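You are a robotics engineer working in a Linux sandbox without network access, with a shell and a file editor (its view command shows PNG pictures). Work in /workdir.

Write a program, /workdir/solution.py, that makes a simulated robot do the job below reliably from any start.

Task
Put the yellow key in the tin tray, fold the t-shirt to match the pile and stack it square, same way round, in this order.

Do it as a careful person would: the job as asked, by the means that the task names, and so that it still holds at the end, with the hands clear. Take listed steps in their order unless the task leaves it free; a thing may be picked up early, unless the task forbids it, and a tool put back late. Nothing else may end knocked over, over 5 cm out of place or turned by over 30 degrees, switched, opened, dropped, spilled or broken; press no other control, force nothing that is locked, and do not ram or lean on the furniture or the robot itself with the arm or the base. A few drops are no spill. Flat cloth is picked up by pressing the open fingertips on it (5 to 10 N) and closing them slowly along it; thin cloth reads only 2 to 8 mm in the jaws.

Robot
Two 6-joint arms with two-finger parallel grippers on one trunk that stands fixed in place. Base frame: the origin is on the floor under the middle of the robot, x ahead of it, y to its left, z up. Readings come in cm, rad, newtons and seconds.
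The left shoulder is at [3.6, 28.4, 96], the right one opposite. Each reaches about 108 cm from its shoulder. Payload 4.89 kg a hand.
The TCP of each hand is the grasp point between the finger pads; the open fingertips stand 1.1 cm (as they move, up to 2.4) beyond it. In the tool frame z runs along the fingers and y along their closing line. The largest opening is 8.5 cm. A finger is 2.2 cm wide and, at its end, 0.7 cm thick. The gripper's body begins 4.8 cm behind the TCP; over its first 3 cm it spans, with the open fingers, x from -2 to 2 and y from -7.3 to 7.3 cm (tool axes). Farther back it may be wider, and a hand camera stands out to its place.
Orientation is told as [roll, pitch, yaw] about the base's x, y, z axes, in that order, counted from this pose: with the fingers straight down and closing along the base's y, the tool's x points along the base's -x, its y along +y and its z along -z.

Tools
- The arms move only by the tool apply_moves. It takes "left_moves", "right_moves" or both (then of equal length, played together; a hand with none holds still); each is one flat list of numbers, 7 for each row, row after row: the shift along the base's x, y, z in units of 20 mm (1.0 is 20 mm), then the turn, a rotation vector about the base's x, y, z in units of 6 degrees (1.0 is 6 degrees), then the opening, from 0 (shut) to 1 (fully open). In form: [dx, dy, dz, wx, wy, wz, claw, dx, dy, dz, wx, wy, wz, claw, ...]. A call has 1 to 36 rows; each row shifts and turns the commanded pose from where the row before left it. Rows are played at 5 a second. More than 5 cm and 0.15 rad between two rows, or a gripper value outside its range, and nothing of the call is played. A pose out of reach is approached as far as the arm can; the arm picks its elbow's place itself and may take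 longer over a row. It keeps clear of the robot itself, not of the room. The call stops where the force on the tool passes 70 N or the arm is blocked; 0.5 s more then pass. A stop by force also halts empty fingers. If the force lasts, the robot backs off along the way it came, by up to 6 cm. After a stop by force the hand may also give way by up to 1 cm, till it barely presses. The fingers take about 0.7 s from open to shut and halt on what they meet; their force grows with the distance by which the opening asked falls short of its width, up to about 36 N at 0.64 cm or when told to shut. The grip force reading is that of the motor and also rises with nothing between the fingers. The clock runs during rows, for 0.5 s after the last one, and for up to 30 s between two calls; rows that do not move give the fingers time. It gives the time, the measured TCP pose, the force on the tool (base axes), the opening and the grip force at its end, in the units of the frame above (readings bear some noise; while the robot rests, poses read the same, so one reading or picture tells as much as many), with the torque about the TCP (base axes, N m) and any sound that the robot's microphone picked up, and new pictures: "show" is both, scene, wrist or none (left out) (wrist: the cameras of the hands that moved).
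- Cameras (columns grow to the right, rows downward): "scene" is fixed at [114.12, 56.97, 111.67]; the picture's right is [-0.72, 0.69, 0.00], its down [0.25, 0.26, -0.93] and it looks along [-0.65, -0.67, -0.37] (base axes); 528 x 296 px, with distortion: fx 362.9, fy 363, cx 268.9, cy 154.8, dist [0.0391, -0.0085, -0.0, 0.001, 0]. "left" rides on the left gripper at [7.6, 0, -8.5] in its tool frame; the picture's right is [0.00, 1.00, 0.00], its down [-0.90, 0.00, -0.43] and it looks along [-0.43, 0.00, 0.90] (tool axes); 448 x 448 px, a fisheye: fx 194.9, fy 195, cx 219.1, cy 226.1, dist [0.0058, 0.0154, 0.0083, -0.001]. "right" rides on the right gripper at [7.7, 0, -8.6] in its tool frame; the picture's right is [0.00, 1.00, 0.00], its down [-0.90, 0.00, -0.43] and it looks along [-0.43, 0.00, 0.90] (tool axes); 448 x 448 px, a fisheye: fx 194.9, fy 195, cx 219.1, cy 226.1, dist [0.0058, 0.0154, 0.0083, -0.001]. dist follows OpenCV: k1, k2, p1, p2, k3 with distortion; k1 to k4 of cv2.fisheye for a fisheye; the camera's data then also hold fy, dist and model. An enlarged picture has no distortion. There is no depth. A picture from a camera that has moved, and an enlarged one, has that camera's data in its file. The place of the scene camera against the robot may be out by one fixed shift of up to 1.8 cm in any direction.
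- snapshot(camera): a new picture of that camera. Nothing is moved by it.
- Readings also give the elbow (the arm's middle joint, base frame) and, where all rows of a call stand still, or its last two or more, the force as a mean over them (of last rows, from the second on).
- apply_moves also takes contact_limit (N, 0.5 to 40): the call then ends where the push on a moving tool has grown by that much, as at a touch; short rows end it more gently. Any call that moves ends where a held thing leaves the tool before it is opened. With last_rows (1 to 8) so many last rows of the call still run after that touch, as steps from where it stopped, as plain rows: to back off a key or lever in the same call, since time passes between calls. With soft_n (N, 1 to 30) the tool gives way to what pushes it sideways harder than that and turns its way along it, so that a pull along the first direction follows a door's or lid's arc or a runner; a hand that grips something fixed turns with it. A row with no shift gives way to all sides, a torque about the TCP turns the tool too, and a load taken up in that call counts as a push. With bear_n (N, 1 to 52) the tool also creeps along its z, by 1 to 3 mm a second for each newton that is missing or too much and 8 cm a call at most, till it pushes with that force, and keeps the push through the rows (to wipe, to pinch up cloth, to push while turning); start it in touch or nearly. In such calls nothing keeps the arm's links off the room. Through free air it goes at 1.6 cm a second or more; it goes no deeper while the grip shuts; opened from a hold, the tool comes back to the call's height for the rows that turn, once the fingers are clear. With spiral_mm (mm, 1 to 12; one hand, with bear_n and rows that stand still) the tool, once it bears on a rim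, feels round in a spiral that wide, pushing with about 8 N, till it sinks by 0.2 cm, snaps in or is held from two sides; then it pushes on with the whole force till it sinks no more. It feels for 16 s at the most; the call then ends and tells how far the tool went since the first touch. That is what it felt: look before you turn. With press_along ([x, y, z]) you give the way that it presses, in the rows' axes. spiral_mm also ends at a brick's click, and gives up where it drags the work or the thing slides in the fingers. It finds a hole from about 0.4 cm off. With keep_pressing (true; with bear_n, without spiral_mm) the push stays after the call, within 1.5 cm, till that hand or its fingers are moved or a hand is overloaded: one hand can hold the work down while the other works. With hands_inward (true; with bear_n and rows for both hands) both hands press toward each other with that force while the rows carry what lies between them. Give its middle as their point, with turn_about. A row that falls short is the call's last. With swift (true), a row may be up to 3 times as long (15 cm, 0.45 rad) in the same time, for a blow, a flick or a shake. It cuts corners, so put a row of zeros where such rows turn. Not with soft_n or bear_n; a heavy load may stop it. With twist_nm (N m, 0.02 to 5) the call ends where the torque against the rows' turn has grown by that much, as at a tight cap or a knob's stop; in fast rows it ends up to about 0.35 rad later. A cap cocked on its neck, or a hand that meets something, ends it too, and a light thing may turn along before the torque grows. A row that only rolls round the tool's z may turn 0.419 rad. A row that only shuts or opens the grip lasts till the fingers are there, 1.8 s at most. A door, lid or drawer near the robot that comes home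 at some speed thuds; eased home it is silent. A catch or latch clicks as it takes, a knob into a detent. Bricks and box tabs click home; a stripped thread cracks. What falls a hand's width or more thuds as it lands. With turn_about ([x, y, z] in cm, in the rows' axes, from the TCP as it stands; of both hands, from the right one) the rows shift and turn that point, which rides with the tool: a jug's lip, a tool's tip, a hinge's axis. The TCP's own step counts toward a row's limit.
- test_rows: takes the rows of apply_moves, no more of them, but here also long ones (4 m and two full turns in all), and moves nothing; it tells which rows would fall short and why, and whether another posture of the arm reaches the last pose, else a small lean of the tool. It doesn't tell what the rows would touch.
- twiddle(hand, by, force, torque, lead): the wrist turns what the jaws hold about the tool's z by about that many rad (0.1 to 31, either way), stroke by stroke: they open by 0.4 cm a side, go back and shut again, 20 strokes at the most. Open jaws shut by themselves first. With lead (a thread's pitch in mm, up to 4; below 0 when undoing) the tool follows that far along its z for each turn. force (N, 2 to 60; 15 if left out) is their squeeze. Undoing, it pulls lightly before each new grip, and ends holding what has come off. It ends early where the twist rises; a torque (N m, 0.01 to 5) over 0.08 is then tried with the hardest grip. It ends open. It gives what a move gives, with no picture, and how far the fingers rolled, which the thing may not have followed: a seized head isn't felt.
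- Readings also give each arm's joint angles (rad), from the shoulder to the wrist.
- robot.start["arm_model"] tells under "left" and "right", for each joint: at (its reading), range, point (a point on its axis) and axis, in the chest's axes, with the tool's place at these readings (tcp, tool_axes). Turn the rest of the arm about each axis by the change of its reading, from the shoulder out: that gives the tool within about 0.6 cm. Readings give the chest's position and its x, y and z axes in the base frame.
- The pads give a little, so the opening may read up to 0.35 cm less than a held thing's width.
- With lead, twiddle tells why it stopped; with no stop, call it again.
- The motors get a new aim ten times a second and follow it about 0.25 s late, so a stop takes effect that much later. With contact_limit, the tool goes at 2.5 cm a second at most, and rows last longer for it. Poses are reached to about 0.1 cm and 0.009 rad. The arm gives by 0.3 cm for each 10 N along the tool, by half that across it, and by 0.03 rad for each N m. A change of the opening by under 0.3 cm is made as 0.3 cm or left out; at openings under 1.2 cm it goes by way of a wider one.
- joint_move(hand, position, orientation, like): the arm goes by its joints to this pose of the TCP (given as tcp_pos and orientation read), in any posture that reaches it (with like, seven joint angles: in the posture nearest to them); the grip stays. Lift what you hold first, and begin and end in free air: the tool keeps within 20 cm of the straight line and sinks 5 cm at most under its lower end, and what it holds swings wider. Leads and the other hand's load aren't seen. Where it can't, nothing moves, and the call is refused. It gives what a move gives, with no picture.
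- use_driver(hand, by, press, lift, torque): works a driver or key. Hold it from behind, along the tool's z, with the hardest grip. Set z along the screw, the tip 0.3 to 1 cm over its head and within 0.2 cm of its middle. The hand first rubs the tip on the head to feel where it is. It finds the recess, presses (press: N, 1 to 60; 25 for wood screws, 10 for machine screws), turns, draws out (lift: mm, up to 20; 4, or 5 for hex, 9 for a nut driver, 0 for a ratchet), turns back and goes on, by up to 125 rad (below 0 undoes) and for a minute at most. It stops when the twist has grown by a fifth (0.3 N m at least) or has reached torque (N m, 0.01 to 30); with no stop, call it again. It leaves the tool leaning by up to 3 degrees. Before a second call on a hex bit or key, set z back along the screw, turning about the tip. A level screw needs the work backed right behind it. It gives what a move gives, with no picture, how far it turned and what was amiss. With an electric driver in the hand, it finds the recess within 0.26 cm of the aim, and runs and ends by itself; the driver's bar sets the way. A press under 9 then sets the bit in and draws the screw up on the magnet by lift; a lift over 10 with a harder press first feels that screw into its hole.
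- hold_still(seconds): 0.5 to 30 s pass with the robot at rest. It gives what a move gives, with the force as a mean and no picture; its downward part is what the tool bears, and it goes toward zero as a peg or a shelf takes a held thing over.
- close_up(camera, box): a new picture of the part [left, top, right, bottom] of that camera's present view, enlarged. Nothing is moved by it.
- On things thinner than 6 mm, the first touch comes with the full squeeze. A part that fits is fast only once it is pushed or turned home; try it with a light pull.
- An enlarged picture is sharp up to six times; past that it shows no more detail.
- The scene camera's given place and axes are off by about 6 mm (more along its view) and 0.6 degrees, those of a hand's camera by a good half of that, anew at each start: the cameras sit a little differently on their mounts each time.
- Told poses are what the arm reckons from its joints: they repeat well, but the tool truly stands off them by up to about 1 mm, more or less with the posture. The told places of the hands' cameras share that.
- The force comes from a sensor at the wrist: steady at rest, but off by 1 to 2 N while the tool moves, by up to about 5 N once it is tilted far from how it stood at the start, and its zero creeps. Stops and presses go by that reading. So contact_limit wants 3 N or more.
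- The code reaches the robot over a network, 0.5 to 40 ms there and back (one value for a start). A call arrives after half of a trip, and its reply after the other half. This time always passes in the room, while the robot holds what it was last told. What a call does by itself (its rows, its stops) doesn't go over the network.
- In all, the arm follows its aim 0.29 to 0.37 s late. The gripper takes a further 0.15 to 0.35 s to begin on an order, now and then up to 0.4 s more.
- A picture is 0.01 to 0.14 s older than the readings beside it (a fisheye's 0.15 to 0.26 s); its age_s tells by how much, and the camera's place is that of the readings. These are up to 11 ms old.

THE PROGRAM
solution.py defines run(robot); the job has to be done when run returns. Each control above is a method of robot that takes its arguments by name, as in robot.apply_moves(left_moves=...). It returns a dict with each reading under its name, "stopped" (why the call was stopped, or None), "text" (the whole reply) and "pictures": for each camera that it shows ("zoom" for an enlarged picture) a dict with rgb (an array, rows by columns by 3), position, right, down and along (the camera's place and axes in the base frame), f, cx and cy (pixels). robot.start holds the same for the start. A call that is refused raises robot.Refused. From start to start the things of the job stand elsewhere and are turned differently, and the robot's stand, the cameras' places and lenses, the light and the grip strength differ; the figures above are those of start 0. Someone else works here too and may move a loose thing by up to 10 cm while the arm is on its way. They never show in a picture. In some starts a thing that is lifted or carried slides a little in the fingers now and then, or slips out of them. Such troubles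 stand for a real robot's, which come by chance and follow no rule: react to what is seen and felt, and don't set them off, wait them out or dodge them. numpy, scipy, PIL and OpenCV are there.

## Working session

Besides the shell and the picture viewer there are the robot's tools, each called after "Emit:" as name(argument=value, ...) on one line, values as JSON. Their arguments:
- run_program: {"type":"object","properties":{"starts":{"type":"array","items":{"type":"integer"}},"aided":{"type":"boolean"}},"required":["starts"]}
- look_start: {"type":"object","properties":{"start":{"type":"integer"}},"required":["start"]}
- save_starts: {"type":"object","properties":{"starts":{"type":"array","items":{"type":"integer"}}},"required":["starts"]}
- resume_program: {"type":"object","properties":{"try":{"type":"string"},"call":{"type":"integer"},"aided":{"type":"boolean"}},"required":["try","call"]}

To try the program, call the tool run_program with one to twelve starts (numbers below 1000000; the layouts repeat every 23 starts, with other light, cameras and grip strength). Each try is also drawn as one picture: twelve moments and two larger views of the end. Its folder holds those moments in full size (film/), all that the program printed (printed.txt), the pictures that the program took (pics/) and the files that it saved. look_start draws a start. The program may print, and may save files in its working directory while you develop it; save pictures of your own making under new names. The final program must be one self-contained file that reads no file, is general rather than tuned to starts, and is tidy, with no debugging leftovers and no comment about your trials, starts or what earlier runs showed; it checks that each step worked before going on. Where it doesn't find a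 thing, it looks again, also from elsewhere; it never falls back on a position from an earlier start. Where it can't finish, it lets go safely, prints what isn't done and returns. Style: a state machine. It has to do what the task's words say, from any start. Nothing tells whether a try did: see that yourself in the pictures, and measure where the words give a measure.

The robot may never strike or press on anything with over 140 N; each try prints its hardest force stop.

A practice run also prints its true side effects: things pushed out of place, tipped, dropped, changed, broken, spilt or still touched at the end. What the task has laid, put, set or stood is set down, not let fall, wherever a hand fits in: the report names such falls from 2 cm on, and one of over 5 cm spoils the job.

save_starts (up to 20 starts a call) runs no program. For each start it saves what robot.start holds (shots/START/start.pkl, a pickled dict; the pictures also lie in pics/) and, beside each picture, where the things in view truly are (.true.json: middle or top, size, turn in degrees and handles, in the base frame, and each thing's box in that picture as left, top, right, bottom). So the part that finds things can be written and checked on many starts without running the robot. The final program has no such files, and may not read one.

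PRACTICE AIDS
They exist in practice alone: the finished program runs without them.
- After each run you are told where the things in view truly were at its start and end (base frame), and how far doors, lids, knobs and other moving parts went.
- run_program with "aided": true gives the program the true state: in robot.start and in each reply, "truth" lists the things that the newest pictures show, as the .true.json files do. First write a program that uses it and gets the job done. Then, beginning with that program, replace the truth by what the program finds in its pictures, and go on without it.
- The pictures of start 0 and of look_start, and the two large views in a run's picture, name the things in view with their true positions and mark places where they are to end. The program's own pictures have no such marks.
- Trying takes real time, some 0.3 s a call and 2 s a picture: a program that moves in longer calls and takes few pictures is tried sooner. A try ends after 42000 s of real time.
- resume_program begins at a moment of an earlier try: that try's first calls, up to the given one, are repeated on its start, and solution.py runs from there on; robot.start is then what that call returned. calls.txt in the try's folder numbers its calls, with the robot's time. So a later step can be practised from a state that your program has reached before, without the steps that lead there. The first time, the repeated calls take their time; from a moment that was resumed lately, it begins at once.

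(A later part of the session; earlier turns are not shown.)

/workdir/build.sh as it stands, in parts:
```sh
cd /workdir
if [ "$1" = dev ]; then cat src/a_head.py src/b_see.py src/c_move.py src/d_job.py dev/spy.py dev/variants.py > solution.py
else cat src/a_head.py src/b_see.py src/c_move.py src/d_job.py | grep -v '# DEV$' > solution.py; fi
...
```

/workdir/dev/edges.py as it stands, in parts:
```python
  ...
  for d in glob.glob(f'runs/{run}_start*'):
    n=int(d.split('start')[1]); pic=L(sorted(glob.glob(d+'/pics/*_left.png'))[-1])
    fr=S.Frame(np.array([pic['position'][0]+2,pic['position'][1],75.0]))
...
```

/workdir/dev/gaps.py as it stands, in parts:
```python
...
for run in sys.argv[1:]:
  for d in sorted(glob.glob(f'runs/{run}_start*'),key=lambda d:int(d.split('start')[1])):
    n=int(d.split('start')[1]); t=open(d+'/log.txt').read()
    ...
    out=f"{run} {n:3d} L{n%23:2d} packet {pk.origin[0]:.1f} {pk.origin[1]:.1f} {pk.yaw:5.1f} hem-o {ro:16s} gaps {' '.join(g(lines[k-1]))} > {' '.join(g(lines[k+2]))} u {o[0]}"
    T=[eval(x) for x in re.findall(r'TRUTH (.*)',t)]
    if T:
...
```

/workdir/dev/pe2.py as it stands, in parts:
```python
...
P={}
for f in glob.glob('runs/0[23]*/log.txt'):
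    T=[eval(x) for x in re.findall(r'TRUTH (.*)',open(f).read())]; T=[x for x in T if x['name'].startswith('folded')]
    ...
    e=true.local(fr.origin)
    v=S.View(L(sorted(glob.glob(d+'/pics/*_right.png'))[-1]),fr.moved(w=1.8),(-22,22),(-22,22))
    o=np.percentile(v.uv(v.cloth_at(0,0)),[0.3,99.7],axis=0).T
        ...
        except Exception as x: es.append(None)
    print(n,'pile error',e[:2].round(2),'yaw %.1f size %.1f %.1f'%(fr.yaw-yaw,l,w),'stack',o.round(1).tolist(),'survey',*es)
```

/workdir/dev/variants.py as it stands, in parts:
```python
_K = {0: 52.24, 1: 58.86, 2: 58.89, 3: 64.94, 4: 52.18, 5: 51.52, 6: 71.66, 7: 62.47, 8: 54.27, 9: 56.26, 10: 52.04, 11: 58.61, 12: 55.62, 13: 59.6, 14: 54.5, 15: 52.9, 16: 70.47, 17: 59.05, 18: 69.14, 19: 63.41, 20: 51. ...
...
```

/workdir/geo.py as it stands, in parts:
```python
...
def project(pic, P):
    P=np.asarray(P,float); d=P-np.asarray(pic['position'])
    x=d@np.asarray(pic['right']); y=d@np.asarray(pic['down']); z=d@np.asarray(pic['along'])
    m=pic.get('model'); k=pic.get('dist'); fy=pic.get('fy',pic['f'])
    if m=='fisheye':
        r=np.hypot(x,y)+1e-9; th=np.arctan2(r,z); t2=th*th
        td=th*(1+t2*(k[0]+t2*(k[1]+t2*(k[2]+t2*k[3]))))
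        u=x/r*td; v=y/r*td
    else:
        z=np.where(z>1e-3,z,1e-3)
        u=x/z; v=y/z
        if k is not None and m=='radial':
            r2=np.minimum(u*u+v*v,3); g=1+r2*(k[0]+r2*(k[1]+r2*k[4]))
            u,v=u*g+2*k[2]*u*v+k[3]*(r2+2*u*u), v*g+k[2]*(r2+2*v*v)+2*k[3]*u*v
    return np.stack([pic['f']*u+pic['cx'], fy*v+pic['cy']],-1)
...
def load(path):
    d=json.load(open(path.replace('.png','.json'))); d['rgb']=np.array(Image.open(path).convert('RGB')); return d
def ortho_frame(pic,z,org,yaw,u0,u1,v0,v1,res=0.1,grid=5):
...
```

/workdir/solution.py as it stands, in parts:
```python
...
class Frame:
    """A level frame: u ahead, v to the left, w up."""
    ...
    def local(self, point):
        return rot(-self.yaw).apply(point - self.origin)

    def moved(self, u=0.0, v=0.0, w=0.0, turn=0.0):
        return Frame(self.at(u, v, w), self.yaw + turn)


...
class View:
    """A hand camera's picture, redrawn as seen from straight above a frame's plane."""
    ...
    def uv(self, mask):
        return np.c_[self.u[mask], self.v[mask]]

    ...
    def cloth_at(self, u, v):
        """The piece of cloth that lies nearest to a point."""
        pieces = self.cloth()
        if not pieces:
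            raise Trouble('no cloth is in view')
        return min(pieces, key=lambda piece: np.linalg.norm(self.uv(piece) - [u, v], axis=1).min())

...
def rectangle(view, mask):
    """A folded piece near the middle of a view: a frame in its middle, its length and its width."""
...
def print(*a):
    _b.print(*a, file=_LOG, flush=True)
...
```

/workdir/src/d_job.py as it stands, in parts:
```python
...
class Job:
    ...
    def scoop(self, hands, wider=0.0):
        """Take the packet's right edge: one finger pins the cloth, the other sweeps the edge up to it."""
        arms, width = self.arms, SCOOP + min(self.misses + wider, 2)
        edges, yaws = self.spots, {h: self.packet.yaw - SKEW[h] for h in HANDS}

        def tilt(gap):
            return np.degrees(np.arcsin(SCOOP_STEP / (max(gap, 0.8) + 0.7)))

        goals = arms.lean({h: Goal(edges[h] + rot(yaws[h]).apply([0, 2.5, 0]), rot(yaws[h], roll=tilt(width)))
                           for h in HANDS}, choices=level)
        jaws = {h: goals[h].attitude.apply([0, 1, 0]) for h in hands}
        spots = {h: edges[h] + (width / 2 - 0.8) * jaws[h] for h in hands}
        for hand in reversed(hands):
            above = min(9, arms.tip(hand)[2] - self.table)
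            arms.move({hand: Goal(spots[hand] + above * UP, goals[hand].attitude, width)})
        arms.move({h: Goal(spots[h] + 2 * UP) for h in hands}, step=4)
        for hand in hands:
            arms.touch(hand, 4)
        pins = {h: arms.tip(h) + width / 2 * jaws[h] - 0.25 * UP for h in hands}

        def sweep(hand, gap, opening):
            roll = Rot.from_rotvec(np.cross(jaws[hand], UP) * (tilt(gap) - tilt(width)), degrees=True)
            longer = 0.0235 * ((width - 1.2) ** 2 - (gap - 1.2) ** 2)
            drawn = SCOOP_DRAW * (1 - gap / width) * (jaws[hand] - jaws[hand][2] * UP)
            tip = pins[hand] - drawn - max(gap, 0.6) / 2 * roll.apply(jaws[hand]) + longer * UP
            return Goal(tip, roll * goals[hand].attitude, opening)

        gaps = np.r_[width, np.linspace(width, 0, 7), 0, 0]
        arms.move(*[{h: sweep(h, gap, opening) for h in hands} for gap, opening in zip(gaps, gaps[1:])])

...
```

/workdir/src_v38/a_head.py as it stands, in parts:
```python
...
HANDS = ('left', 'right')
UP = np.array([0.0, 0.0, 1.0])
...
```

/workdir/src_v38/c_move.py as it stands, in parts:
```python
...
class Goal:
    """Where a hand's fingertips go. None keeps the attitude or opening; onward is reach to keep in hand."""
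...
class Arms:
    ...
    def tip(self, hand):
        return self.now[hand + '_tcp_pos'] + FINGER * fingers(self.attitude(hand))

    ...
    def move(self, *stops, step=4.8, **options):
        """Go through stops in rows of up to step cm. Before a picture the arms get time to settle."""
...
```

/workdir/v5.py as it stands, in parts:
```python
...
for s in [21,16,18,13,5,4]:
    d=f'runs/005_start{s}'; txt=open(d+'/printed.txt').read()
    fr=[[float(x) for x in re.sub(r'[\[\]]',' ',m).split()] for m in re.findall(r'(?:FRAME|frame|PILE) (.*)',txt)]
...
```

```bash
cd /workdir; python3 - <<'EOF'
p='src/d_job.py'; s=open(p).read()
def rep(a,b):
    global s
    assert s.count(a)==1,a
    s=s.replace(a,b)
rep("""        for hand in reversed(hands):
            above""","""        for hand in set(HANDS) - set(hands):
            arms.move({hand: Goal(arms.tip(hand) + 0.3 * UP, goals[hand].attitude)})
        for hand in reversed(hands):
            above""")
open(p,'w').write(s)
v=open('dev/variants.py').read().split('\n')[0]
open('dev/variants.py','w').write(v+"\nVARIANTS = {_K[s]: v for ss, v in [((12, 2, 6, 13, 14, 10), {'HEM_ASIDE': 2.8})] for s in ss}\n")
EOF
sh build.sh dev; for g in "3 5" "8 14" "12 6" "0 13"; do python3 dev/clear.py $g > "/tmp/clear_${g%% *}.txt" 2>&1 & done; wait; cat /tmp/clear_3.txt /tmp/clear_8.txt /tmp/clear_12.txt /tmp/clear_0.txt
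```

```text
3 look [13.6, 1.4] scoops [[1.7, 1.9], [1.1, 1.5]] camera [-10.8  -8.9  27.7] att [  9. -22.  -2.] off axis [53. 58. 10. 26.] False ['aside 0.16']
5 look [14.8, 0.9] scoops [[2.2, 1.7], [1.8, 1.3]] camera [-10.9  -8.9  27.7] att [  9. -22.  -2.] off axis [53. 57. 11. 25.] False ['aside 0.36']
8 look [14.7, 1.0] scoops [[1.4, 1.3], [1.1, 1.3]] camera [-10.4  -8.3  28.5] att [  4. -18.  -1.] off axis [49. 55.  8. 26.] False ['aside 0.19']
14 look [14.8, 1.1] scoops [[2.1, 1.6], [1.3, 1.6]] camera [-10.9  -8.8  27.7] att [  9. -22.  -2.] off axis [53. 57. 11. 25.] False ['aside 2.05']
12 look [13.9, 0.8] scoops [[1.8, 0.9], [1.2, 0.7]] camera [-9.7 -7.9 29.3] att [  0. -14.   0.] off axis [46. 54.  5. 27.] False ['aside 2.27']
6 look [12.6, 1.3] scoops [[1.8, 0.5], [1.5, 0.9]] camera [-9.1 -7.9 30. ] att [  0. -10.   0.] off axis [43. 52.  5. 28.] False ['aside 2.28']
0 look [12.7, 1.9] scoops [[2.4, 0.3], [2.0, 1.3]] camera [-9.2 -7.8 30. ] att [  0. -10.   0.] off axis [43. 53.  3. 29.] False ['aside 0.62']
13 look [13.7, 1.3] scoops [[2.5, 0.5], [1.5, 1.8]] camera [-9.2 -7.9 30. ] att [  0. -10.   0.] off axis [43. 53.  4. 29.] False ['aside 2.2']
```

Emit:
run_program(starts=[120,123,118,63,64,116,58,117,121,59,60,125], aided=true)

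```text
start 120: the program ran to its end; ended at 151 s after 67 calls; force stops 0; side effects: none; picture: runs/039_start120/film.png
truly, at the start (base frame, cm): yellow key middle [62.5, 2.3, 74.9], turned 111.0 degrees; key tray top [65.0, -12.0, 74.4], turned -90.0 degrees; red t-shirt middle [88.0, 38.8, 74.2], its own corners (two of the hem, then the upper outer ends) [[59.0, 25.9, 74.2], [66.0, 61.7, 74.3], [105.7, 63.3, 74.3], [95.2, 9.4, 74.3]], the middle of its top edge [110.0, 34.5, 74.2], 100% lying open; tin tray middle [65.0, -12.0, 75.1], turned -90.0 degrees; folded red t-shirt middle [90.2, -9.7, 77.1], turned -103.0 degrees; folded red t-shirt middle [89.8, -10.8, 75.0], turned -106.0 degrees
truly, at the end (base frame, cm): yellow key middle [65.2, -12.0, 75.3], turned -2.0 degrees; key tray top [65.0, -12.0, 74.4], turned -90.0 degrees; red t-shirt middle [89.6, -9.0, 79.5], its own corners (two of the hem, then the upper outer ends) [[103.3, -6.1, 78.6], [98.1, -16.5, 78.3], [88.8, -5.5, 78.2], [91.9, -13.5, 80.0]], the middle of its top edge [100.9, -12.4, 78.9], 28% lying open; folded red t-shirt middle [90.2, -9.7, 77.1], turned -103.0 degrees; folded red t-shirt middle [89.8, -10.8, 75.0], turned -106.0 degrees; tin tray middle [65.0, -12.0, 75.1], turned -90.0 degrees

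start 123: the program ran to its end; ended at 139 s after 60 calls; force stops 0; side effects: none; picture: runs/039_start123/film.png
truly, at the start (base frame, cm): yellow key middle [69.5, 9.0, 74.9], turned 40.0 degrees; key tray top [65.0, -12.0, 74.4], turned -90.0 degrees; red t-shirt middle [90.3, 34.3, 74.2], its own corners (two of the hem, then the upper outer ends) [[63.1, 18.0, 74.2], [65.7, 54.4, 74.3], [105.0, 60.8, 74.3], [100.9, 6.0, 74.3]], the middle of its top edge [112.6, 32.7, 74.2], 100% lying open; tin tray middle [65.0, -12.0, 75.1], turned -90.0 degrees; folded red t-shirt middle [89.7, -9.4, 77.1], turned -106.0 degrees; folded red t-shirt middle [89.3, -10.3, 75.0], turned -108.0 degrees
truly, at the end (base frame, cm): yellow key middle [65.1, -11.7, 75.3], turned 1.0 degrees; key tray top [65.0, -12.0, 74.4], turned -90.0 degrees; red t-shirt middle [89.0, -8.0, 79.3], its own corners (two of the hem, then the upper outer ends) [[101.3, -2.4, 78.7], [96.9, -19.0, 78.3], [91.2, -4.9, 78.2], [92.6, -13.3, 79.2]], the middle of its top edge [100.5, -12.1, 78.7], 29% lying open; folded red t-shirt middle [89.7, -9.4, 77.1], turned -106.0 degrees; folded red t-shirt middle [89.3, -10.3, 75.0], turned -108.0 degrees; tin tray middle [65.0, -12.0, 75.1], turned -90.0 degrees

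start 118: the program ran to its end; ended at 140 s after 66 calls; force stops 0; side effects: none; picture: runs/039_start118/film.png
truly, at the start (base frame, cm): yellow key middle [59.6, 4.9, 74.9], turned 97.0 degrees; key tray top [57.4, -8.5, 74.4], turned 11.0 degrees; red t-shirt middle [80.3, 40.1, 74.2], its own corners (two of the hem, then the upper outer ends) [[53.4, 23.2, 74.2], [55.3, 59.7, 74.3], [94.4, 66.9, 74.3], [91.6, 12.1, 74.3]], the middle of its top edge [102.7, 39.0, 74.2], 100% lying open; tin tray middle [57.4, -8.5, 75.1], turned 11.0 degrees; folded red t-shirt middle [83.1, -6.4, 77.1], turned -100.0 degrees; folded red t-shirt middle [82.7, -7.8, 75.0], turned -103.0 degrees
truly, at the end (base frame, cm): yellow key middle [57.6, -8.5, 75.3], turned 104.0 degrees; key tray top [57.4, -8.5, 74.4], turned 11.0 degrees; red t-shirt middle [82.9, -5.7, 79.4], its own corners (two of the hem, then the upper outer ends) [[94.0, -0.9, 78.7], [93.4, -15.3, 79.0], [85.6, -3.5, 78.2], [87.3, -9.4, 80.1]], the middle of its top edge [94.6, -8.0, 78.4], 29% lying open; folded red t-shirt middle [83.1, -6.4, 77.1], turned -100.0 degrees; folded red t-shirt middle [82.7, -7.8, 75.0], turned -103.0 degrees; tin tray middle [57.4, -8.5, 75.1], turned 11.0 degrees

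start 63: the program ran to its end; ended at 155 s after 67 calls; force stops 0; side effects: none; picture: runs/039_start63/film.png
truly, at the start (base frame, cm): yellow key middle [67.9, -19.0, 74.9], turned 48.0 degrees; key tray top [60.0, -32.0, 74.4], turned -90.0 degrees; red t-shirt middle [83.6, 19.0, 74.2], its own corners (two of the hem, then the upper outer ends) [[56.3, 2.8, 74.2], [59.1, 39.1, 74.3], [98.3, 45.4, 74.3], [94.2, -9.3, 74.3]], the middle of its top edge [105.9, 17.3, 74.2], 100% lying open; tin tray middle [60.0, -32.0, 75.1], turned -90.0 degrees; folded red t-shirt middle [93.7, -27.3, 77.1], turned -84.0 degrees; folded red t-shirt middle [94.0, -27.7, 75.0], turned -87.0 degrees
truly, at the end (base frame, cm): yellow key middle [59.6, -31.5, 75.3], turned 0.0 degrees; key tray top [60.0, -32.0, 74.4], turned -90.0 degrees; red t-shirt middle [92.5, -27.6, 79.2], its own corners (two of the hem, then the upper outer ends) [[103.4, -18.0, 78.8], [104.4, -34.1, 78.3], [94.6, -27.8, 78.2], [95.8, -31.6, 79.6]], the middle of its top edge [104.3, -26.0, 79.1], 30% lying open; folded red t-shirt middle [93.7, -27.3, 77.1], turned -85.0 degrees; folded red t-shirt middle [94.0, -27.7, 75.0], turned -87.0 degrees; tin tray middle [60.0, -32.0, 75.1], turned -90.0 degrees

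start 64: the program ran to its end; ended at 146 s after 69 calls; force stops 0; side effects: none; picture: runs/039_start64/film.png
truly, at the start (base frame, cm): yellow key middle [60.3, -18.5, 74.9], turned 97.0 degrees; key tray top [59.6, -29.1, 74.4], turned -141.0 degrees; red t-shirt middle [79.0, 18.0, 74.2], its own corners (two of the hem, then the upper outer ends) [[54.3, -1.8, 74.2], [51.9, 34.6, 74.3], [89.9, 46.2, 74.3], [93.4, -8.5, 74.3]], the middle of its top edge [101.4, 19.5, 74.2], 100% lying open; tin tray middle [59.6, -29.1, 75.1], turned -141.0 degrees; folded red t-shirt middle [90.1, -29.8, 77.1], turned -91.0 degrees; folded red t-shirt middle [89.8, -30.8, 75.0], turned -94.0 degrees
truly, at the end (base frame, cm): yellow key middle [59.6, -28.7, 75.3], turned 130.0 degrees; key tray top [59.6, -29.1, 74.4], turned -141.0 degrees; red t-shirt middle [88.4, -29.8, 79.2], its own corners (two of the hem, then the upper outer ends) [[98.4, -21.7, 78.9], [97.3, -38.7, 78.9], [90.4, -32.1, 78.2], [90.8, -33.6, 80.0]], the middle of its top edge [101.1, -29.0, 78.3], 31% lying open; folded red t-shirt middle [90.1, -29.8, 77.1], turned -91.0 degrees; folded red t-shirt middle [89.8, -30.8, 75.0], turned -94.0 degrees; tin tray middle [59.6, -29.1, 75.1], turned -141.0 degrees

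start 116: the program ran to its end; ended at 134 s after 60 calls; force stops 0; side effects: none; picture: runs/039_start116/film.png
truly, at the start (base frame, cm): yellow key middle [58.7, -4.5, 74.9], turned 12.0 degrees; key tray top [60.0, -22.0, 74.4], turned -90.0 degrees; red t-shirt middle [86.5, 21.0, 74.2], its own corners (two of the hem, then the upper outer ends) [[60.3, 3.1, 74.2], [60.8, 39.6, 74.3], [99.6, 48.2, 74.3], [98.8, -6.7, 74.3]], the middle of its top edge [108.9, 20.7, 74.2], 100% lying open; tin tray middle [60.0, -22.0, 75.1], turned -90.0 degrees; folded red t-shirt middle [84.7, -17.7, 77.1], turned -80.0 degrees; folded red t-shirt middle [85.0, -17.9, 75.0], turned -83.0 degrees
truly, at the end (base frame, cm): yellow key middle [59.6, -21.8, 75.3], turned 2.0 degrees; key tray top [60.0, -22.0, 74.4], turned -90.0 degrees; red t-shirt middle [83.8, -18.6, 79.4], its own corners (two of the hem, then the upper outer ends) [[92.8, -10.8, 78.8], [93.8, -21.8, 78.3], [85.4, -13.9, 78.2], [88.0, -22.1, 79.8]], the middle of its top edge [96.2, -17.5, 78.3], 28% lying open; folded red t-shirt middle [84.7, -17.7, 77.1], turned -80.0 degrees; folded red t-shirt middle [85.0, -17.9, 75.0], turned -83.0 degrees; tin tray middle [60.0, -22.0, 75.1], turned -90.0 degrees

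start 58: the program ran to its end; ended at 133 s after 60 calls; force stops 0; side effects: none; picture: runs/039_start58/film.png
truly, at the start (base frame, cm): yellow key middle [57.2, 2.5, 74.9], turned -94.0 degrees; key tray top [60.0, -17.0, 74.4], turned -90.0 degrees; red t-shirt middle [80.7, 34.6, 74.2], its own corners (two of the hem, then the upper outer ends) [[54.8, 16.3, 74.2], [54.7, 52.7, 74.3], [93.3, 62.1, 74.3], [93.5, 7.2, 74.3]], the middle of its top edge [103.1, 34.7, 74.2], 100% lying open; tin tray middle [60.0, -17.0, 75.1], turned -90.0 degrees; folded red t-shirt middle [87.0, -17.1, 77.1], turned -80.0 degrees
truly, at the end (base frame, cm): yellow key middle [59.8, -16.8, 75.3], turned -180.0 degrees; key tray top [60.0, -17.0, 74.4], turned -90.0 degrees; red t-shirt middle [86.3, -17.1, 79.3], its own corners (two of the hem, then the upper outer ends) [[96.1, -7.3, 78.8], [97.2, -21.2, 78.3], [87.5, -13.3, 78.2], [90.8, -20.8, 79.5]], the middle of its top edge [98.7, -15.9, 78.7], 29% lying open; folded red t-shirt middle [87.0, -17.1, 77.1], turned -80.0 degrees; folded red t-shirt middle [87.3, -17.2, 75.0], turned -83.0 degrees; tin tray middle [60.0, -17.0, 75.1], turned -90.0 degrees

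start 117: the program ran to its end; ended at 131 s after 60 calls; force stops 0; side effects: none; picture: runs/039_start117/film.png
truly, at the start (base frame, cm): yellow key middle [55.8, 2.7, 74.9], turned 175.0 degrees; key tray top [55.0, -17.0, 74.4], turned -90.0 degrees; red t-shirt middle [79.2, 31.9, 74.2], its own corners (two of the hem, then the upper outer ends) [[51.4, 16.6, 74.2], [55.4, 52.8, 74.3], [94.8, 57.8, 74.3], [88.8, 3.2, 74.3]], the middle of its top edge [101.5, 29.5, 74.2], 100% lying open; tin tray middle [55.0, -17.0, 75.1], turned -90.0 degrees; folded red t-shirt middle [81.7, -15.3, 77.1], turned -101.0 degrees; folded red t-shirt middle [81.3, -16.7, 75.0], turned -104.0 degrees
truly, at the end (base frame, cm): yellow key middle [54.8, -17.2, 75.3], turned 180.0 degrees; key tray top [55.0, -17.0, 74.4], turned -90.0 degrees; red t-shirt middle [80.9, -15.9, 79.3], its own corners (two of the hem, then the upper outer ends) [[93.2, -9.1, 78.7], [90.0, -25.3, 78.3], [82.4, -12.1, 78.2], [83.2, -21.4, 79.3]], the middle of its top edge [92.6, -20.2, 78.5], 29% lying open; folded red t-shirt middle [81.7, -15.3, 77.1], turned -101.0 degrees; folded red t-shirt middle [81.3, -16.7, 75.0], turned -104.0 degrees; tin tray middle [55.0, -17.0, 75.1], turned -90.0 degrees

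start 121: the program ran to its end; ended at 137 s after 60 calls; force stops 0; side effects: none; picture: runs/039_start121/film.png
truly, at the start (base frame, cm): yellow key middle [62.8, -4.1, 74.9], turned -139.0 degrees; key tray top [60.0, -17.0, 74.4], turned -90.0 degrees; red t-shirt middle [81.3, 33.8, 74.2], its own corners (two of the hem, then the upper outer ends) [[53.5, 18.4, 74.2], [57.4, 54.7, 74.3], [96.8, 59.7, 74.3], [91.0, 5.1, 74.3]], the middle of its top edge [103.6, 31.4, 74.2], 100% lying open; tin tray middle [60.0, -17.0, 75.1], turned -90.0 degrees; folded red t-shirt middle [87.3, -18.0, 77.1], turned -92.0 degrees; folded red t-shirt middle [87.0, -19.1, 75.0], turned -95.0 degrees
truly, at the end (base frame, cm): yellow key middle [59.6, -16.7, 75.3], turned 180.0 degrees; key tray top [60.0, -17.0, 74.4], turned -90.0 degrees; red t-shirt middle [86.9, -18.4, 79.4], its own corners (two of the hem, then the upper outer ends) [[98.8, -12.1, 78.7], [97.3, -23.5, 78.3], [89.0, -14.6, 78.2], [89.7, -23.6, 79.5]], the middle of its top edge [98.8, -19.0, 78.9], 28% lying open; folded red t-shirt middle [87.3, -18.0, 77.1], turned -92.0 degrees; folded red t-shirt middle [87.0, -19.1, 75.0], turned -95.0 degrees; tin tray middle [60.0, -17.0, 75.1], turned -90.0 degrees

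start 59: the program ran to its end; ended at 139 s after 60 calls; force stops 0; side effects: none; picture: runs/039_start59/film.png
truly, at the start (base frame, cm): yellow key middle [74.3, -2.8, 74.9], turned -87.0 degrees; key tray top [70.0, -27.0, 74.4], turned -90.0 degrees; red t-shirt middle [93.1, 25.1, 74.2], its own corners (two of the hem, then the upper outer ends) [[63.5, 13.7, 74.2], [72.3, 49.0, 74.3], [112.0, 48.6, 74.3], [98.7, -4.6, 74.3]], the middle of its top edge [114.8, 19.6, 74.2], 100% lying open; tin tray middle [70.0, -27.0, 75.1], turned -90.0 degrees; folded red t-shirt middle [92.1, -30.3, 77.1], turned -98.0 degrees; folded red t-shirt middle [91.7, -31.8, 75.0], turned -101.0 degrees
truly, at the end (base frame, cm): yellow key middle [69.5, -26.3, 75.3], turned -3.0 degrees; key tray top [70.0, -27.0, 74.4], turned -90.0 degrees; red t-shirt middle [91.1, -30.3, 79.2], its own corners (two of the hem, then the upper outer ends) [[103.2, -23.4, 78.6], [100.2, -40.6, 78.3], [93.3, -29.5, 78.3], [94.0, -34.4, 79.2]], the middle of its top edge [103.4, -31.9, 78.5], 31% lying open; folded red t-shirt middle [92.1, -30.3, 77.1], turned -98.0 degrees; folded red t-shirt middle [91.7, -31.8, 75.0], turned -101.0 degrees; tin tray middle [70.0, -27.0, 75.1], turned -90.0 degrees

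start 60: the program ran to its end; ended at 161 s after 76 calls; force stops 0; side effects: none; picture: runs/039_start60/film.png
truly, at the start (base frame, cm): yellow key middle [67.3, -0.2, 74.9], turned 131.0 degrees; key tray top [70.0, -17.0, 74.4], turned -90.0 degrees; red t-shirt middle [93.3, 34.6, 74.2], its own corners (two of the hem, then the upper outer ends) [[65.2, 19.8, 74.2], [69.9, 56.0, 74.3], [109.4, 60.2, 74.3], [102.4, 5.7, 74.3]], the middle of its top edge [115.5, 31.7, 74.2], 100% lying open; tin tray middle [70.0, -17.0, 75.1], turned -90.0 degrees
truly, at the end (base frame, cm): yellow key middle [70.0, -17.1, 75.4], turned 89.0 degrees; key tray top [70.0, -17.0, 74.4], turned -90.0 degrees; red t-shirt middle [92.2, -16.9, 79.3], its own corners (two of the hem, then the upper outer ends) [[102.2, -8.1, 78.7], [103.3, -21.3, 78.3], [90.8, -14.9, 78.2], [97.4, -19.8, 79.9]], the middle of its top edge [104.4, -14.6, 78.6], 30% lying open; folded red t-shirt middle [93.5, -16.5, 77.1], turned -73.0 degrees; folded red t-shirt middle [93.7, -16.7, 75.0], turned -76.0 degrees; tin tray middle [70.0, -17.0, 75.1], turned -90.0 degrees

start 125: the program ran to its end; ended at 143 s after 62 calls; force stops 0; side effects: none; picture: runs/039_start125/film.png
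truly, at the start (base frame, cm): yellow key middle [68.4, -6.5, 74.9], turned -78.0 degrees; key tray top [65.0, -22.0, 74.4], turned -90.0 degrees; red t-shirt middle [82.9, 25.1, 74.2], its own corners (two of the hem, then the upper outer ends) [[57.3, 6.4, 74.2], [56.6, 42.9, 74.3], [95.1, 52.8, 74.3], [96.1, -2.1, 74.3]], the middle of its top edge [105.3, 25.5, 74.2], 100% lying open; tin tray middle [65.0, -22.0, 75.1], turned -90.0 degrees; folded red t-shirt middle [85.2, -21.7, 77.1], turned -90.0 degrees; folded red t-shirt middle [85.0, -22.6, 75.0], turned -92.0 degrees
truly, at the end (base frame, cm): yellow key middle [64.8, -21.9, 75.3], turned 2.0 degrees; key tray top [65.0, -22.0, 74.4], turned -90.0 degrees; red t-shirt middle [84.4, -21.9, 79.4], its own corners (two of the hem, then the upper outer ends) [[96.9, -14.1, 78.7], [95.6, -27.4, 78.3], [85.3, -17.6, 78.2], [87.8, -26.3, 80.0]], the middle of its top edge [96.3, -23.2, 79.0], 28% lying open; folded red t-shirt middle [85.2, -21.7, 77.1], turned -90.0 degrees; folded red t-shirt middle [85.0, -22.6, 75.0], turned -92.0 degrees; tin tray middle [65.0, -22.0, 75.1], turned -90.0 degrees
```

```bash
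cd /workdir; python3 dev/gaps.py 039 2>&1 | cut -c1-260; for d in runs/039_start*; do echo "$d $(grep -hE '^(aside|rescoop|offset|TROUBLE|Not done|Traceback)' $d/log.txt | tr '\n' ' ' | cut -c1-420)"; done
cat > dev/final.py <<'EOF'
"""Packets and final stacks of a run, with the pile's outline as the same camera saw it before."""
import sys, glob, re, os, numpy as np, cv2
sys.path.insert(0,'/workdir')
from geo import *
import solution as S
P={}
for f in glob.glob('runs/0[23]*/log.txt'):
    T=[eval(x) for x in re.findall(r'TRUTH (.*)',open(f).read())]; T=[x for x in T if x['name'].startswith('folded')]
    if T: p=max(T,key=lambda x:x['centre'][2]); P[int(f.split('start')[1].split('/')[0])%23]=(p['centre'],p['yaw']+90)
def L(f):
    p=load(f)
    for k in ('position','right','down','along'): p[k]=np.array(p[k])
    return p
def enh(x):
    g=x.astype(np.float32); bl=cv2.GaussianBlur(g,(0,0),12); return np.clip(g+0.8*(g-bl),0,255).astype(np.uint8)
run=sys.argv[1]; ims=[]; pks=[]
for d in sorted(glob.glob(f'runs/{run}_start*'),key=lambda d:int(d.split('start')[1])):
    n=int(d.split('start')[1]); c,yaw=P[n%23]; true=S.Frame(np.array([c[0],c[1],77.45]),yaw)
    last=int(os.path.basename(sorted(glob.glob(d+'/pics/*_left.png'))[-1])[:3])
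    fs=[f for f in sorted(glob.glob(d+'/pics/*_right.png')) if int(os.path.basename(f)[:3])>last]
    before,packet,after=L(fs[0]),L(fs[1]),L(fs[-1])
    fr=true
    for _ in range(2):
        v=S.View(before,fr,(-22,22),(-22,22)); fr,l,w=S.rectangle(v,v.cloth_at(0,0))
    e=true.local(fr.origin)
    # the camera's own error, less the mean bias of the outline's middle
    seen=true.moved(e[0]+0.35,e[1]+0.35)
    v=S.View(after,seen.moved(w=1.75),(-22,22),(-22,22),0.1); uv=v.uv(v.cloth_at(0,0)); lo,hi=uv.min(0),uv.max(0)
    worst=np.abs(np.abs(np.r_[lo,hi])-[12.2,10.75,12.2,10.75]).max()
    print(n,'pile error',e[:2].round(2),'u %.1f %.1f v %.1f %.1f size %.1f x %.1f worst edge %.1f'%(lo[0],hi[0],lo[1],hi[1],*(hi-lo),worst),open(d+'/printed.txt').read().strip().replace('\n',' | ')[:300])
    im=np.ascontiguousarray(enh(ortho_frame(after,79.2,seen.origin,yaw,-18,18,-18,18,0.115)))
    Q=lambda u,v:(int((18-v)/0.115),int((18-u)/0.115))
    cv2.rectangle(im,Q(12.2,10.75),Q(-12.2,-10.75),(0,200,0),1)
    cv2.putText(im,str(n),(25,30),0,0.6,(0,0,0),2); ims.append(im)
    fr=S.Frame(np.array([packet['position'][0]+9,packet['position'][1]+8,75.0]))
    for _ in range(3):
        v=S.View(packet,fr,(-24,24),(-24,24)); fr,l,w=S.rectangle(v,v.cloth_at(0,0))
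    im=np.ascontiguousarray(enh(ortho_frame(packet,75.0,fr.origin,fr.yaw,-18,18,-18,18,0.115)))
    cv2.putText(im,str(n),(25,30),0,0.6,(0,0,0),2); pks.append(im)
for x,name in ((ims,'a'),(pks,'b')):
    while len(x)%4: x.append(x[0]*0)
    Image.fromarray(np.vstack([np.hstack(x[i:i+4]) for i in range(0,len(x),4)])).save(f'view/{name}.png')
EOF
python3 dev/final.py 039
```

```text
039  58 L12 packet 65.2 34.7   0.4 hem-o [-2, -26, 98]    gaps 0.8 0.72 > 0.72 0.68 u [-11.2, 12.6] eL 0.9 eR -0.3 centre -0.7 neck 11.7 box -11.2 10.7 hem [1.2 3.1]
039  59 L13 packet 75.3 24.1   2.1 hem-o [-13, -17, 98]   gaps 0.81 0.75 > 0.72 0.75 u [-11.6, 12.4] eL 1.0 eR -0.4 centre -1.0 neck 11.4 box -12.2 10.2 hem [1.1 2.5]
039  60 L14 packet 75.8 34.7  -1.0 hem-o [-28, -27, 105]  gaps 0.7 0.67 > 0.64 0.64 u [-11.6, 12.2] eL 1.1 eR -0.1 centre -1.4 neck 11.0 box -13.1 11.8 hem [-2.1  2.8]
039  63 L17 packet 66.4 19.6  -2.0 hem-o [13, -16, 91]    gaps 0.72 0.68 > 0.65 0.68 u [-12.2, 12.4] eL 1.0 eR -0.4 centre -1.2 neck 10.7 box -10.9 10.7 hem [0.9 1.7]
039  64 L18 packet 65.4 18.3   4.1 hem-o [12, -11, 96]    gaps 0.84 0.84 > 0.75 0.81 u [-11.8, 11.2] eL 1.4 eR -0.1 centre -1.7 neck 11.0 box -11.4 10.1 hem [0.3 0.8]
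039 116 L 1 packet 64.2 21.5  -1.6 hem-o [13, -16, 91]    gaps 0.78 0.59 > 0.68 0.59 u [-12.0, 11.0] eL 0.5 eR -1.0 centre -1.0 neck 11.4 box -13.4 10.8 hem [1.3 2.5]
039 117 L 2 packet 65.0 32.7   0.2 hem-o [-4, -19, 95]    gaps 0.77 0.8 > 0.72 0.77 u [-11.8, 12.8] eL 0.8 eR -0.5 centre -0.7 neck 11.6 box -11.6 10.8 hem [0.1 2.6]
039 118 L 3 packet 69.2 38.6   0.9 hem-o [-24, -28, 104]  gaps 0.79 > 0.73 0.77 u [-10.8, 12.0] eL 0.7 eR -0.7 centre -0.3 neck 11.6 box -10.9 10.2 hem [2.  4.7]
039 120 L 5 packet 70.8 38.3  -0.3 hem-o [-21, -31, 106]  gaps 0.79 0.64 > 0.77 0.48 u [-11.6, 12.6] eL 0.4 eR -0.6 centre -0.7 neck 11.0 box -12.6 12.3 hem [-2.3  2.5]
039 121 L 6 packet 66.8 33.6  -0.3 hem-o [-5, -23, 97]    gaps 0.79 0.67 > 0.77 0.67 u [-11.0, 12.8] eL 1.0 eR -0.3 centre -0.4 neck 11.5 box -10.8 11.3 hem [1.6 2.6]
039 123 L 8 packet 69.8 34.2  -0.8 hem-o [-14, -26, 99]   gaps 0.65 0.68 > 0.65 0.65 u [-11.8, 12.0] eL -0.2 eR -1.4 centre -1.1 neck 11.1 box -12.6 10.5 hem [0.2 3.9]
039 125 L10 packet 70.0 24.9   1.7 hem-o [-1, -22, 98]    gaps 0.65 0.65 > 0.65 0.65 u [-11.6, 12.8] eL 0.1 eR -1.1 centre -0.8 neck 11.1 box -10.9 11.4 hem [0.1 2.6]
centre [-0.8   0.62  0.02] std 0.38 -> 0.36
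neck [ 0.03 -0.02 11.23] std 0.31 -> 0.31
outline [-1.87  2.08  2.88] std 0.39 -> 0.33
[ 0.72816724 -0.57130152] [0.42745903 0.39977192]
runs/039_start116 aside 0.84 offset -0.9 outline [[-12.0, 11.0], [-11.2, 10.0]] 
runs/039_start117 aside 0.32 offset -0.7 outline [[-11.8, 12.8], [-11.8, 10.4]] 
runs/039_start118 aside 0.11 rescoop 0.48 offset 0.4 outline [[-10.8, 12.0], [-10.2, 11.6]] 
runs/039_start120 TROUBLE Trouble('the key is not in the fingers') aside -0.01 offset 1.2 outline [[-11.6, 12.6], [-9.8, 11.2]] 
runs/039_start121 aside 0.2 offset 0.0 outline [[-11.0, 12.8], [-10.8, 10.2]] 
runs/039_start123 aside 0.18 offset 1.5 outline [[-11.8, 12.0], [-9.6, 12.0]] 
runs/039_start125 aside 0.35 offset -0.2 outline [[-11.6, 12.8], [-11.0, 10.6]] 
runs/039_start58 aside 0.21 offset -0.1 outline [[-11.2, 12.6], [-10.8, 10.8]] 
runs/039_start59 aside 0.35 offset 0.5 outline [[-11.6, 12.4], [-11.8, 11.0]] 
runs/039_start60 TROUBLE Trouble('a hand did not get where it was sent') TROUBLE Trouble('a hand did not get where it was sent') aside 0.1 offset 1.0 outline [[-11.6, 12.2], [-10.8, 11.0]] 
runs/039_start63 TROUBLE Trouble('the key is not in the fingers') aside 0.83 offset 1.1 outline [[-12.2, 12.4], [-12.4, 11.2]] 
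runs/039_start64 TROUBLE Trouble('a hand did not get where it was sent') aside 0.74 offset 1.5 outline [[-11.8, 11.2], [-11.0, 10.8]] 
58 pile error [-0.38 -0.09] u -12.0 13.5 v -11.6 11.1 size 25.5 x 22.7 worst edge 1.3 
59 pile error [-0.39  0.13] u -12.4 13.2 v -12.7 11.3 size 25.6 x 24.0 worst edge 1.9 
60 pile error [-0.1 -0.3] u -12.6 13.1 v -11.7 11.4 size 25.7 x 23.1 worst edge 0.9 
63 pile error [-0.43  0.04] u -13.4 13.5 v -13.3 11.8 size 26.9 x 25.1 worst edge 2.5 
64 pile error [-0.09  0.05] u -13.1 12.1 v -11.8 11.3 size 25.2 x 23.1 worst edge 1.0 
116 pile error [-1.09 -0.57] u -12.9 11.5 v -12.0 10.2 size 24.4 x 22.2 worst edge 1.2 
117 pile error [-0.48 -0.43] u -13.1 13.8 v -12.5 10.6 size 26.9 x 23.1 worst edge 1.7 
118 pile error [-0.63 -0.38] u -11.3 13.0 v -11.0 11.7 size 24.3 x 22.7 worst edge 1.0 
120 pile error [-0.59 -0.11] u -12.7 13.6 v -10.5 11.3 size 26.3 x 21.8 worst edge 1.4 
121 pile error [-0.22 -0.38] u -12.0 13.9 v -11.6 10.5 size 25.9 x 22.1 worst edge 1.7 
123 pile error [-1.43 -0.43] u -12.9 12.5 v -10.5 12.0 size 25.4 x 22.5 worst edge 1.3 
125 pile error [-1.11 -0.5 ] u -12.6 13.2 v -11.7 11.0 size 25.8 x 22.7 worst edge 1.0 
```

View /workdir/view/a.png

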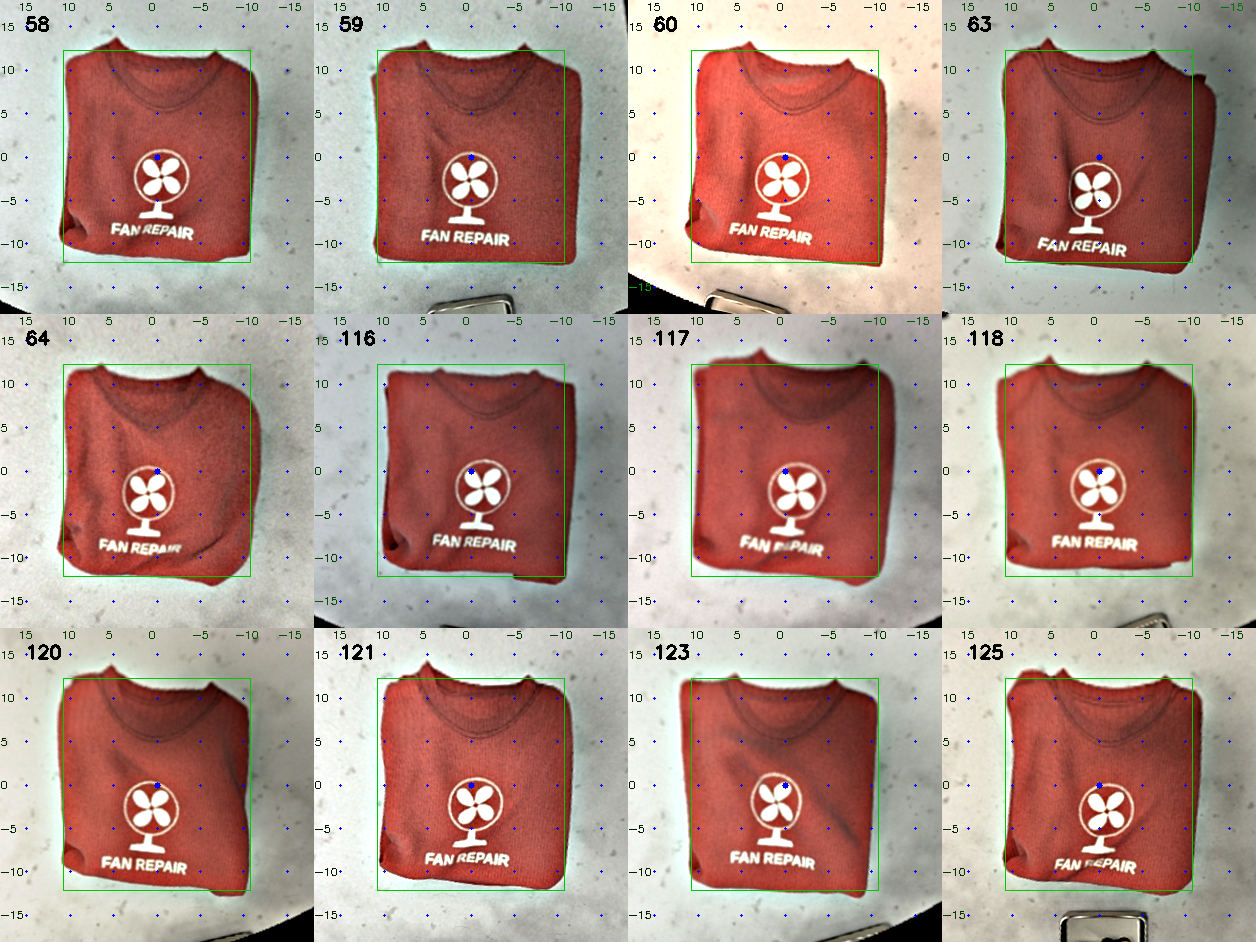

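View /workdir/view/b.png

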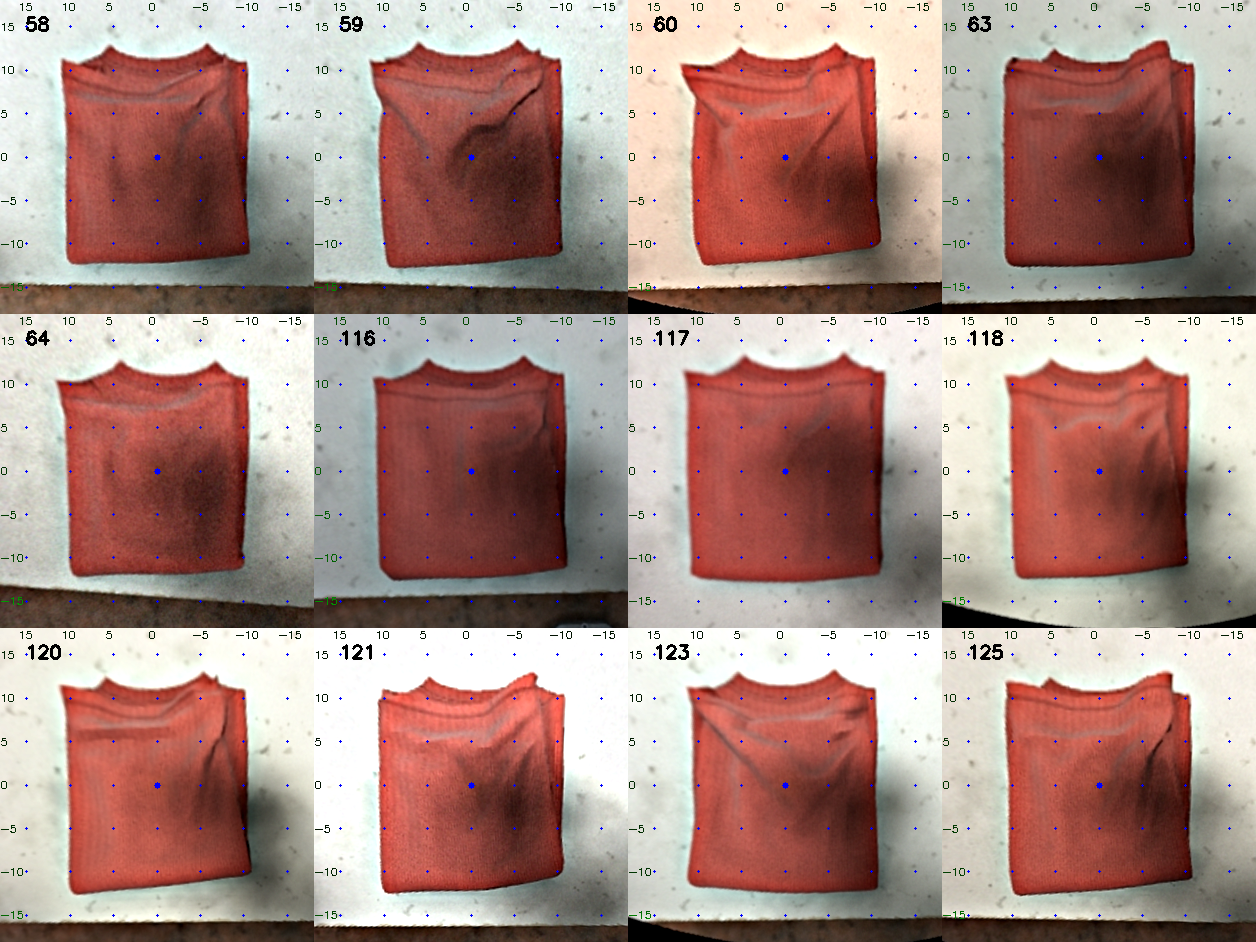

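```bash
cd /workdir; for n in 60 64; do echo == $n; grep -n -B4 -A5 "^TROUBLE" runs/039_start$n/log.txt | cut -c1-420; done
```

```text
== 60
13-STATE put_key 14.8
14-  #7 t=15.4 real=4 r [69.1, 0.4, 81.2] o=[0, 0, 43] f=[-1.5, 0.4, -0.1] gap=1.22 gf=0.2 STOP stopped in row 1 (right hand): the held thing left the tool; the commanded pose is now the  PIC
15-   top_z 74.7 c [93.3, 34.6, 74.2]
16-put_key: a hand did not get where it was sent
17:TROUBLE Trouble('a hand did not get where it was sent')
18-  #8 t=16.6 real=4 r [67.0, 0.3, 93.2] o=[0, 0, 43] f=[-0.8, 0.0, -0.5] gap=1.22 gf=0.0   
19-STATE check_key 16.6
20-  #9 t=19.1 real=9 r [59.8, -3.7, 93.4] o=[0, -10, 0] f=[-0.8, 0.6, 0.6] gap=8.51 gf=0.0   PIC
21-   top_z 74.7 c [93.3, 34.6, 74.2]
22-STATE take_key 19.1
--
29-STATE put_key 29.3
30-  #15 t=29.9 real=3 r [69.2, 0.6, 81.2] o=[0, 0, 20] f=[-1.0, -0.6, -0.2] gap=1.22 gf=0.0 STOP stopped in row 1 (right hand): the held thing left the tool; the commanded pose is now the  PIC
31-   top_z 74.7 c [93.3, 34.6, 74.2]
32-put_key: a hand did not get where it was sent
33:TROUBLE Trouble('a hand did not get where it was sent')
34-  #16 t=31.1 real=4 r [67.1, 0.6, 93.2] o=[0, 0, 20] f=[-0.7, -0.2, -0.8] gap=1.22 gf=0.1   
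35-STATE check_key 31.1
36-  #17 t=33.1 real=6 r [61.6, -14.9, 93.6] o=[0, -10, 0] f=[-1.5, 0.5, 0.2] gap=8.51 gf=0.1   PIC
37-   top_z 74.7 c [93.3, 34.6, 74.2]
38-STATE take_key 33.1
== 64
13-STATE put_key 13.9
14-  #7 t=14.5 real=4 r [62.8, -18.7, 81.2] o=[0, 0, 12] f=[-1.1, 0.7, -0.7] gap=1.19 gf=0.1 STOP stopped in row 1 (right hand): the held thing left the tool; the commanded pose is now the  PIC
15-   top_z 74.7 c [79.0, 18.0, 74.2]
16-put_key: a hand did not get where it was sent
17:TROUBLE Trouble('a hand did not get where it was sent')
18-  #8 t=15.7 real=4 r [60.7, -18.7, 93.2] o=[0, 0, 12] f=[-0.2, 0.7, -0.8] gap=1.19 gf=0.2   
19-STATE check_key 15.7
20-  #9 t=17.3 real=6 r [51.2, -18.7, 93.3] o=[0, -10, 0] f=[-0.1, 0.8, -0.6] gap=8.47 gf=0.1   PIC
21-   top_z 74.7 c [79.0, 18.0, 74.2]
22-STATE take_key 17.3
```

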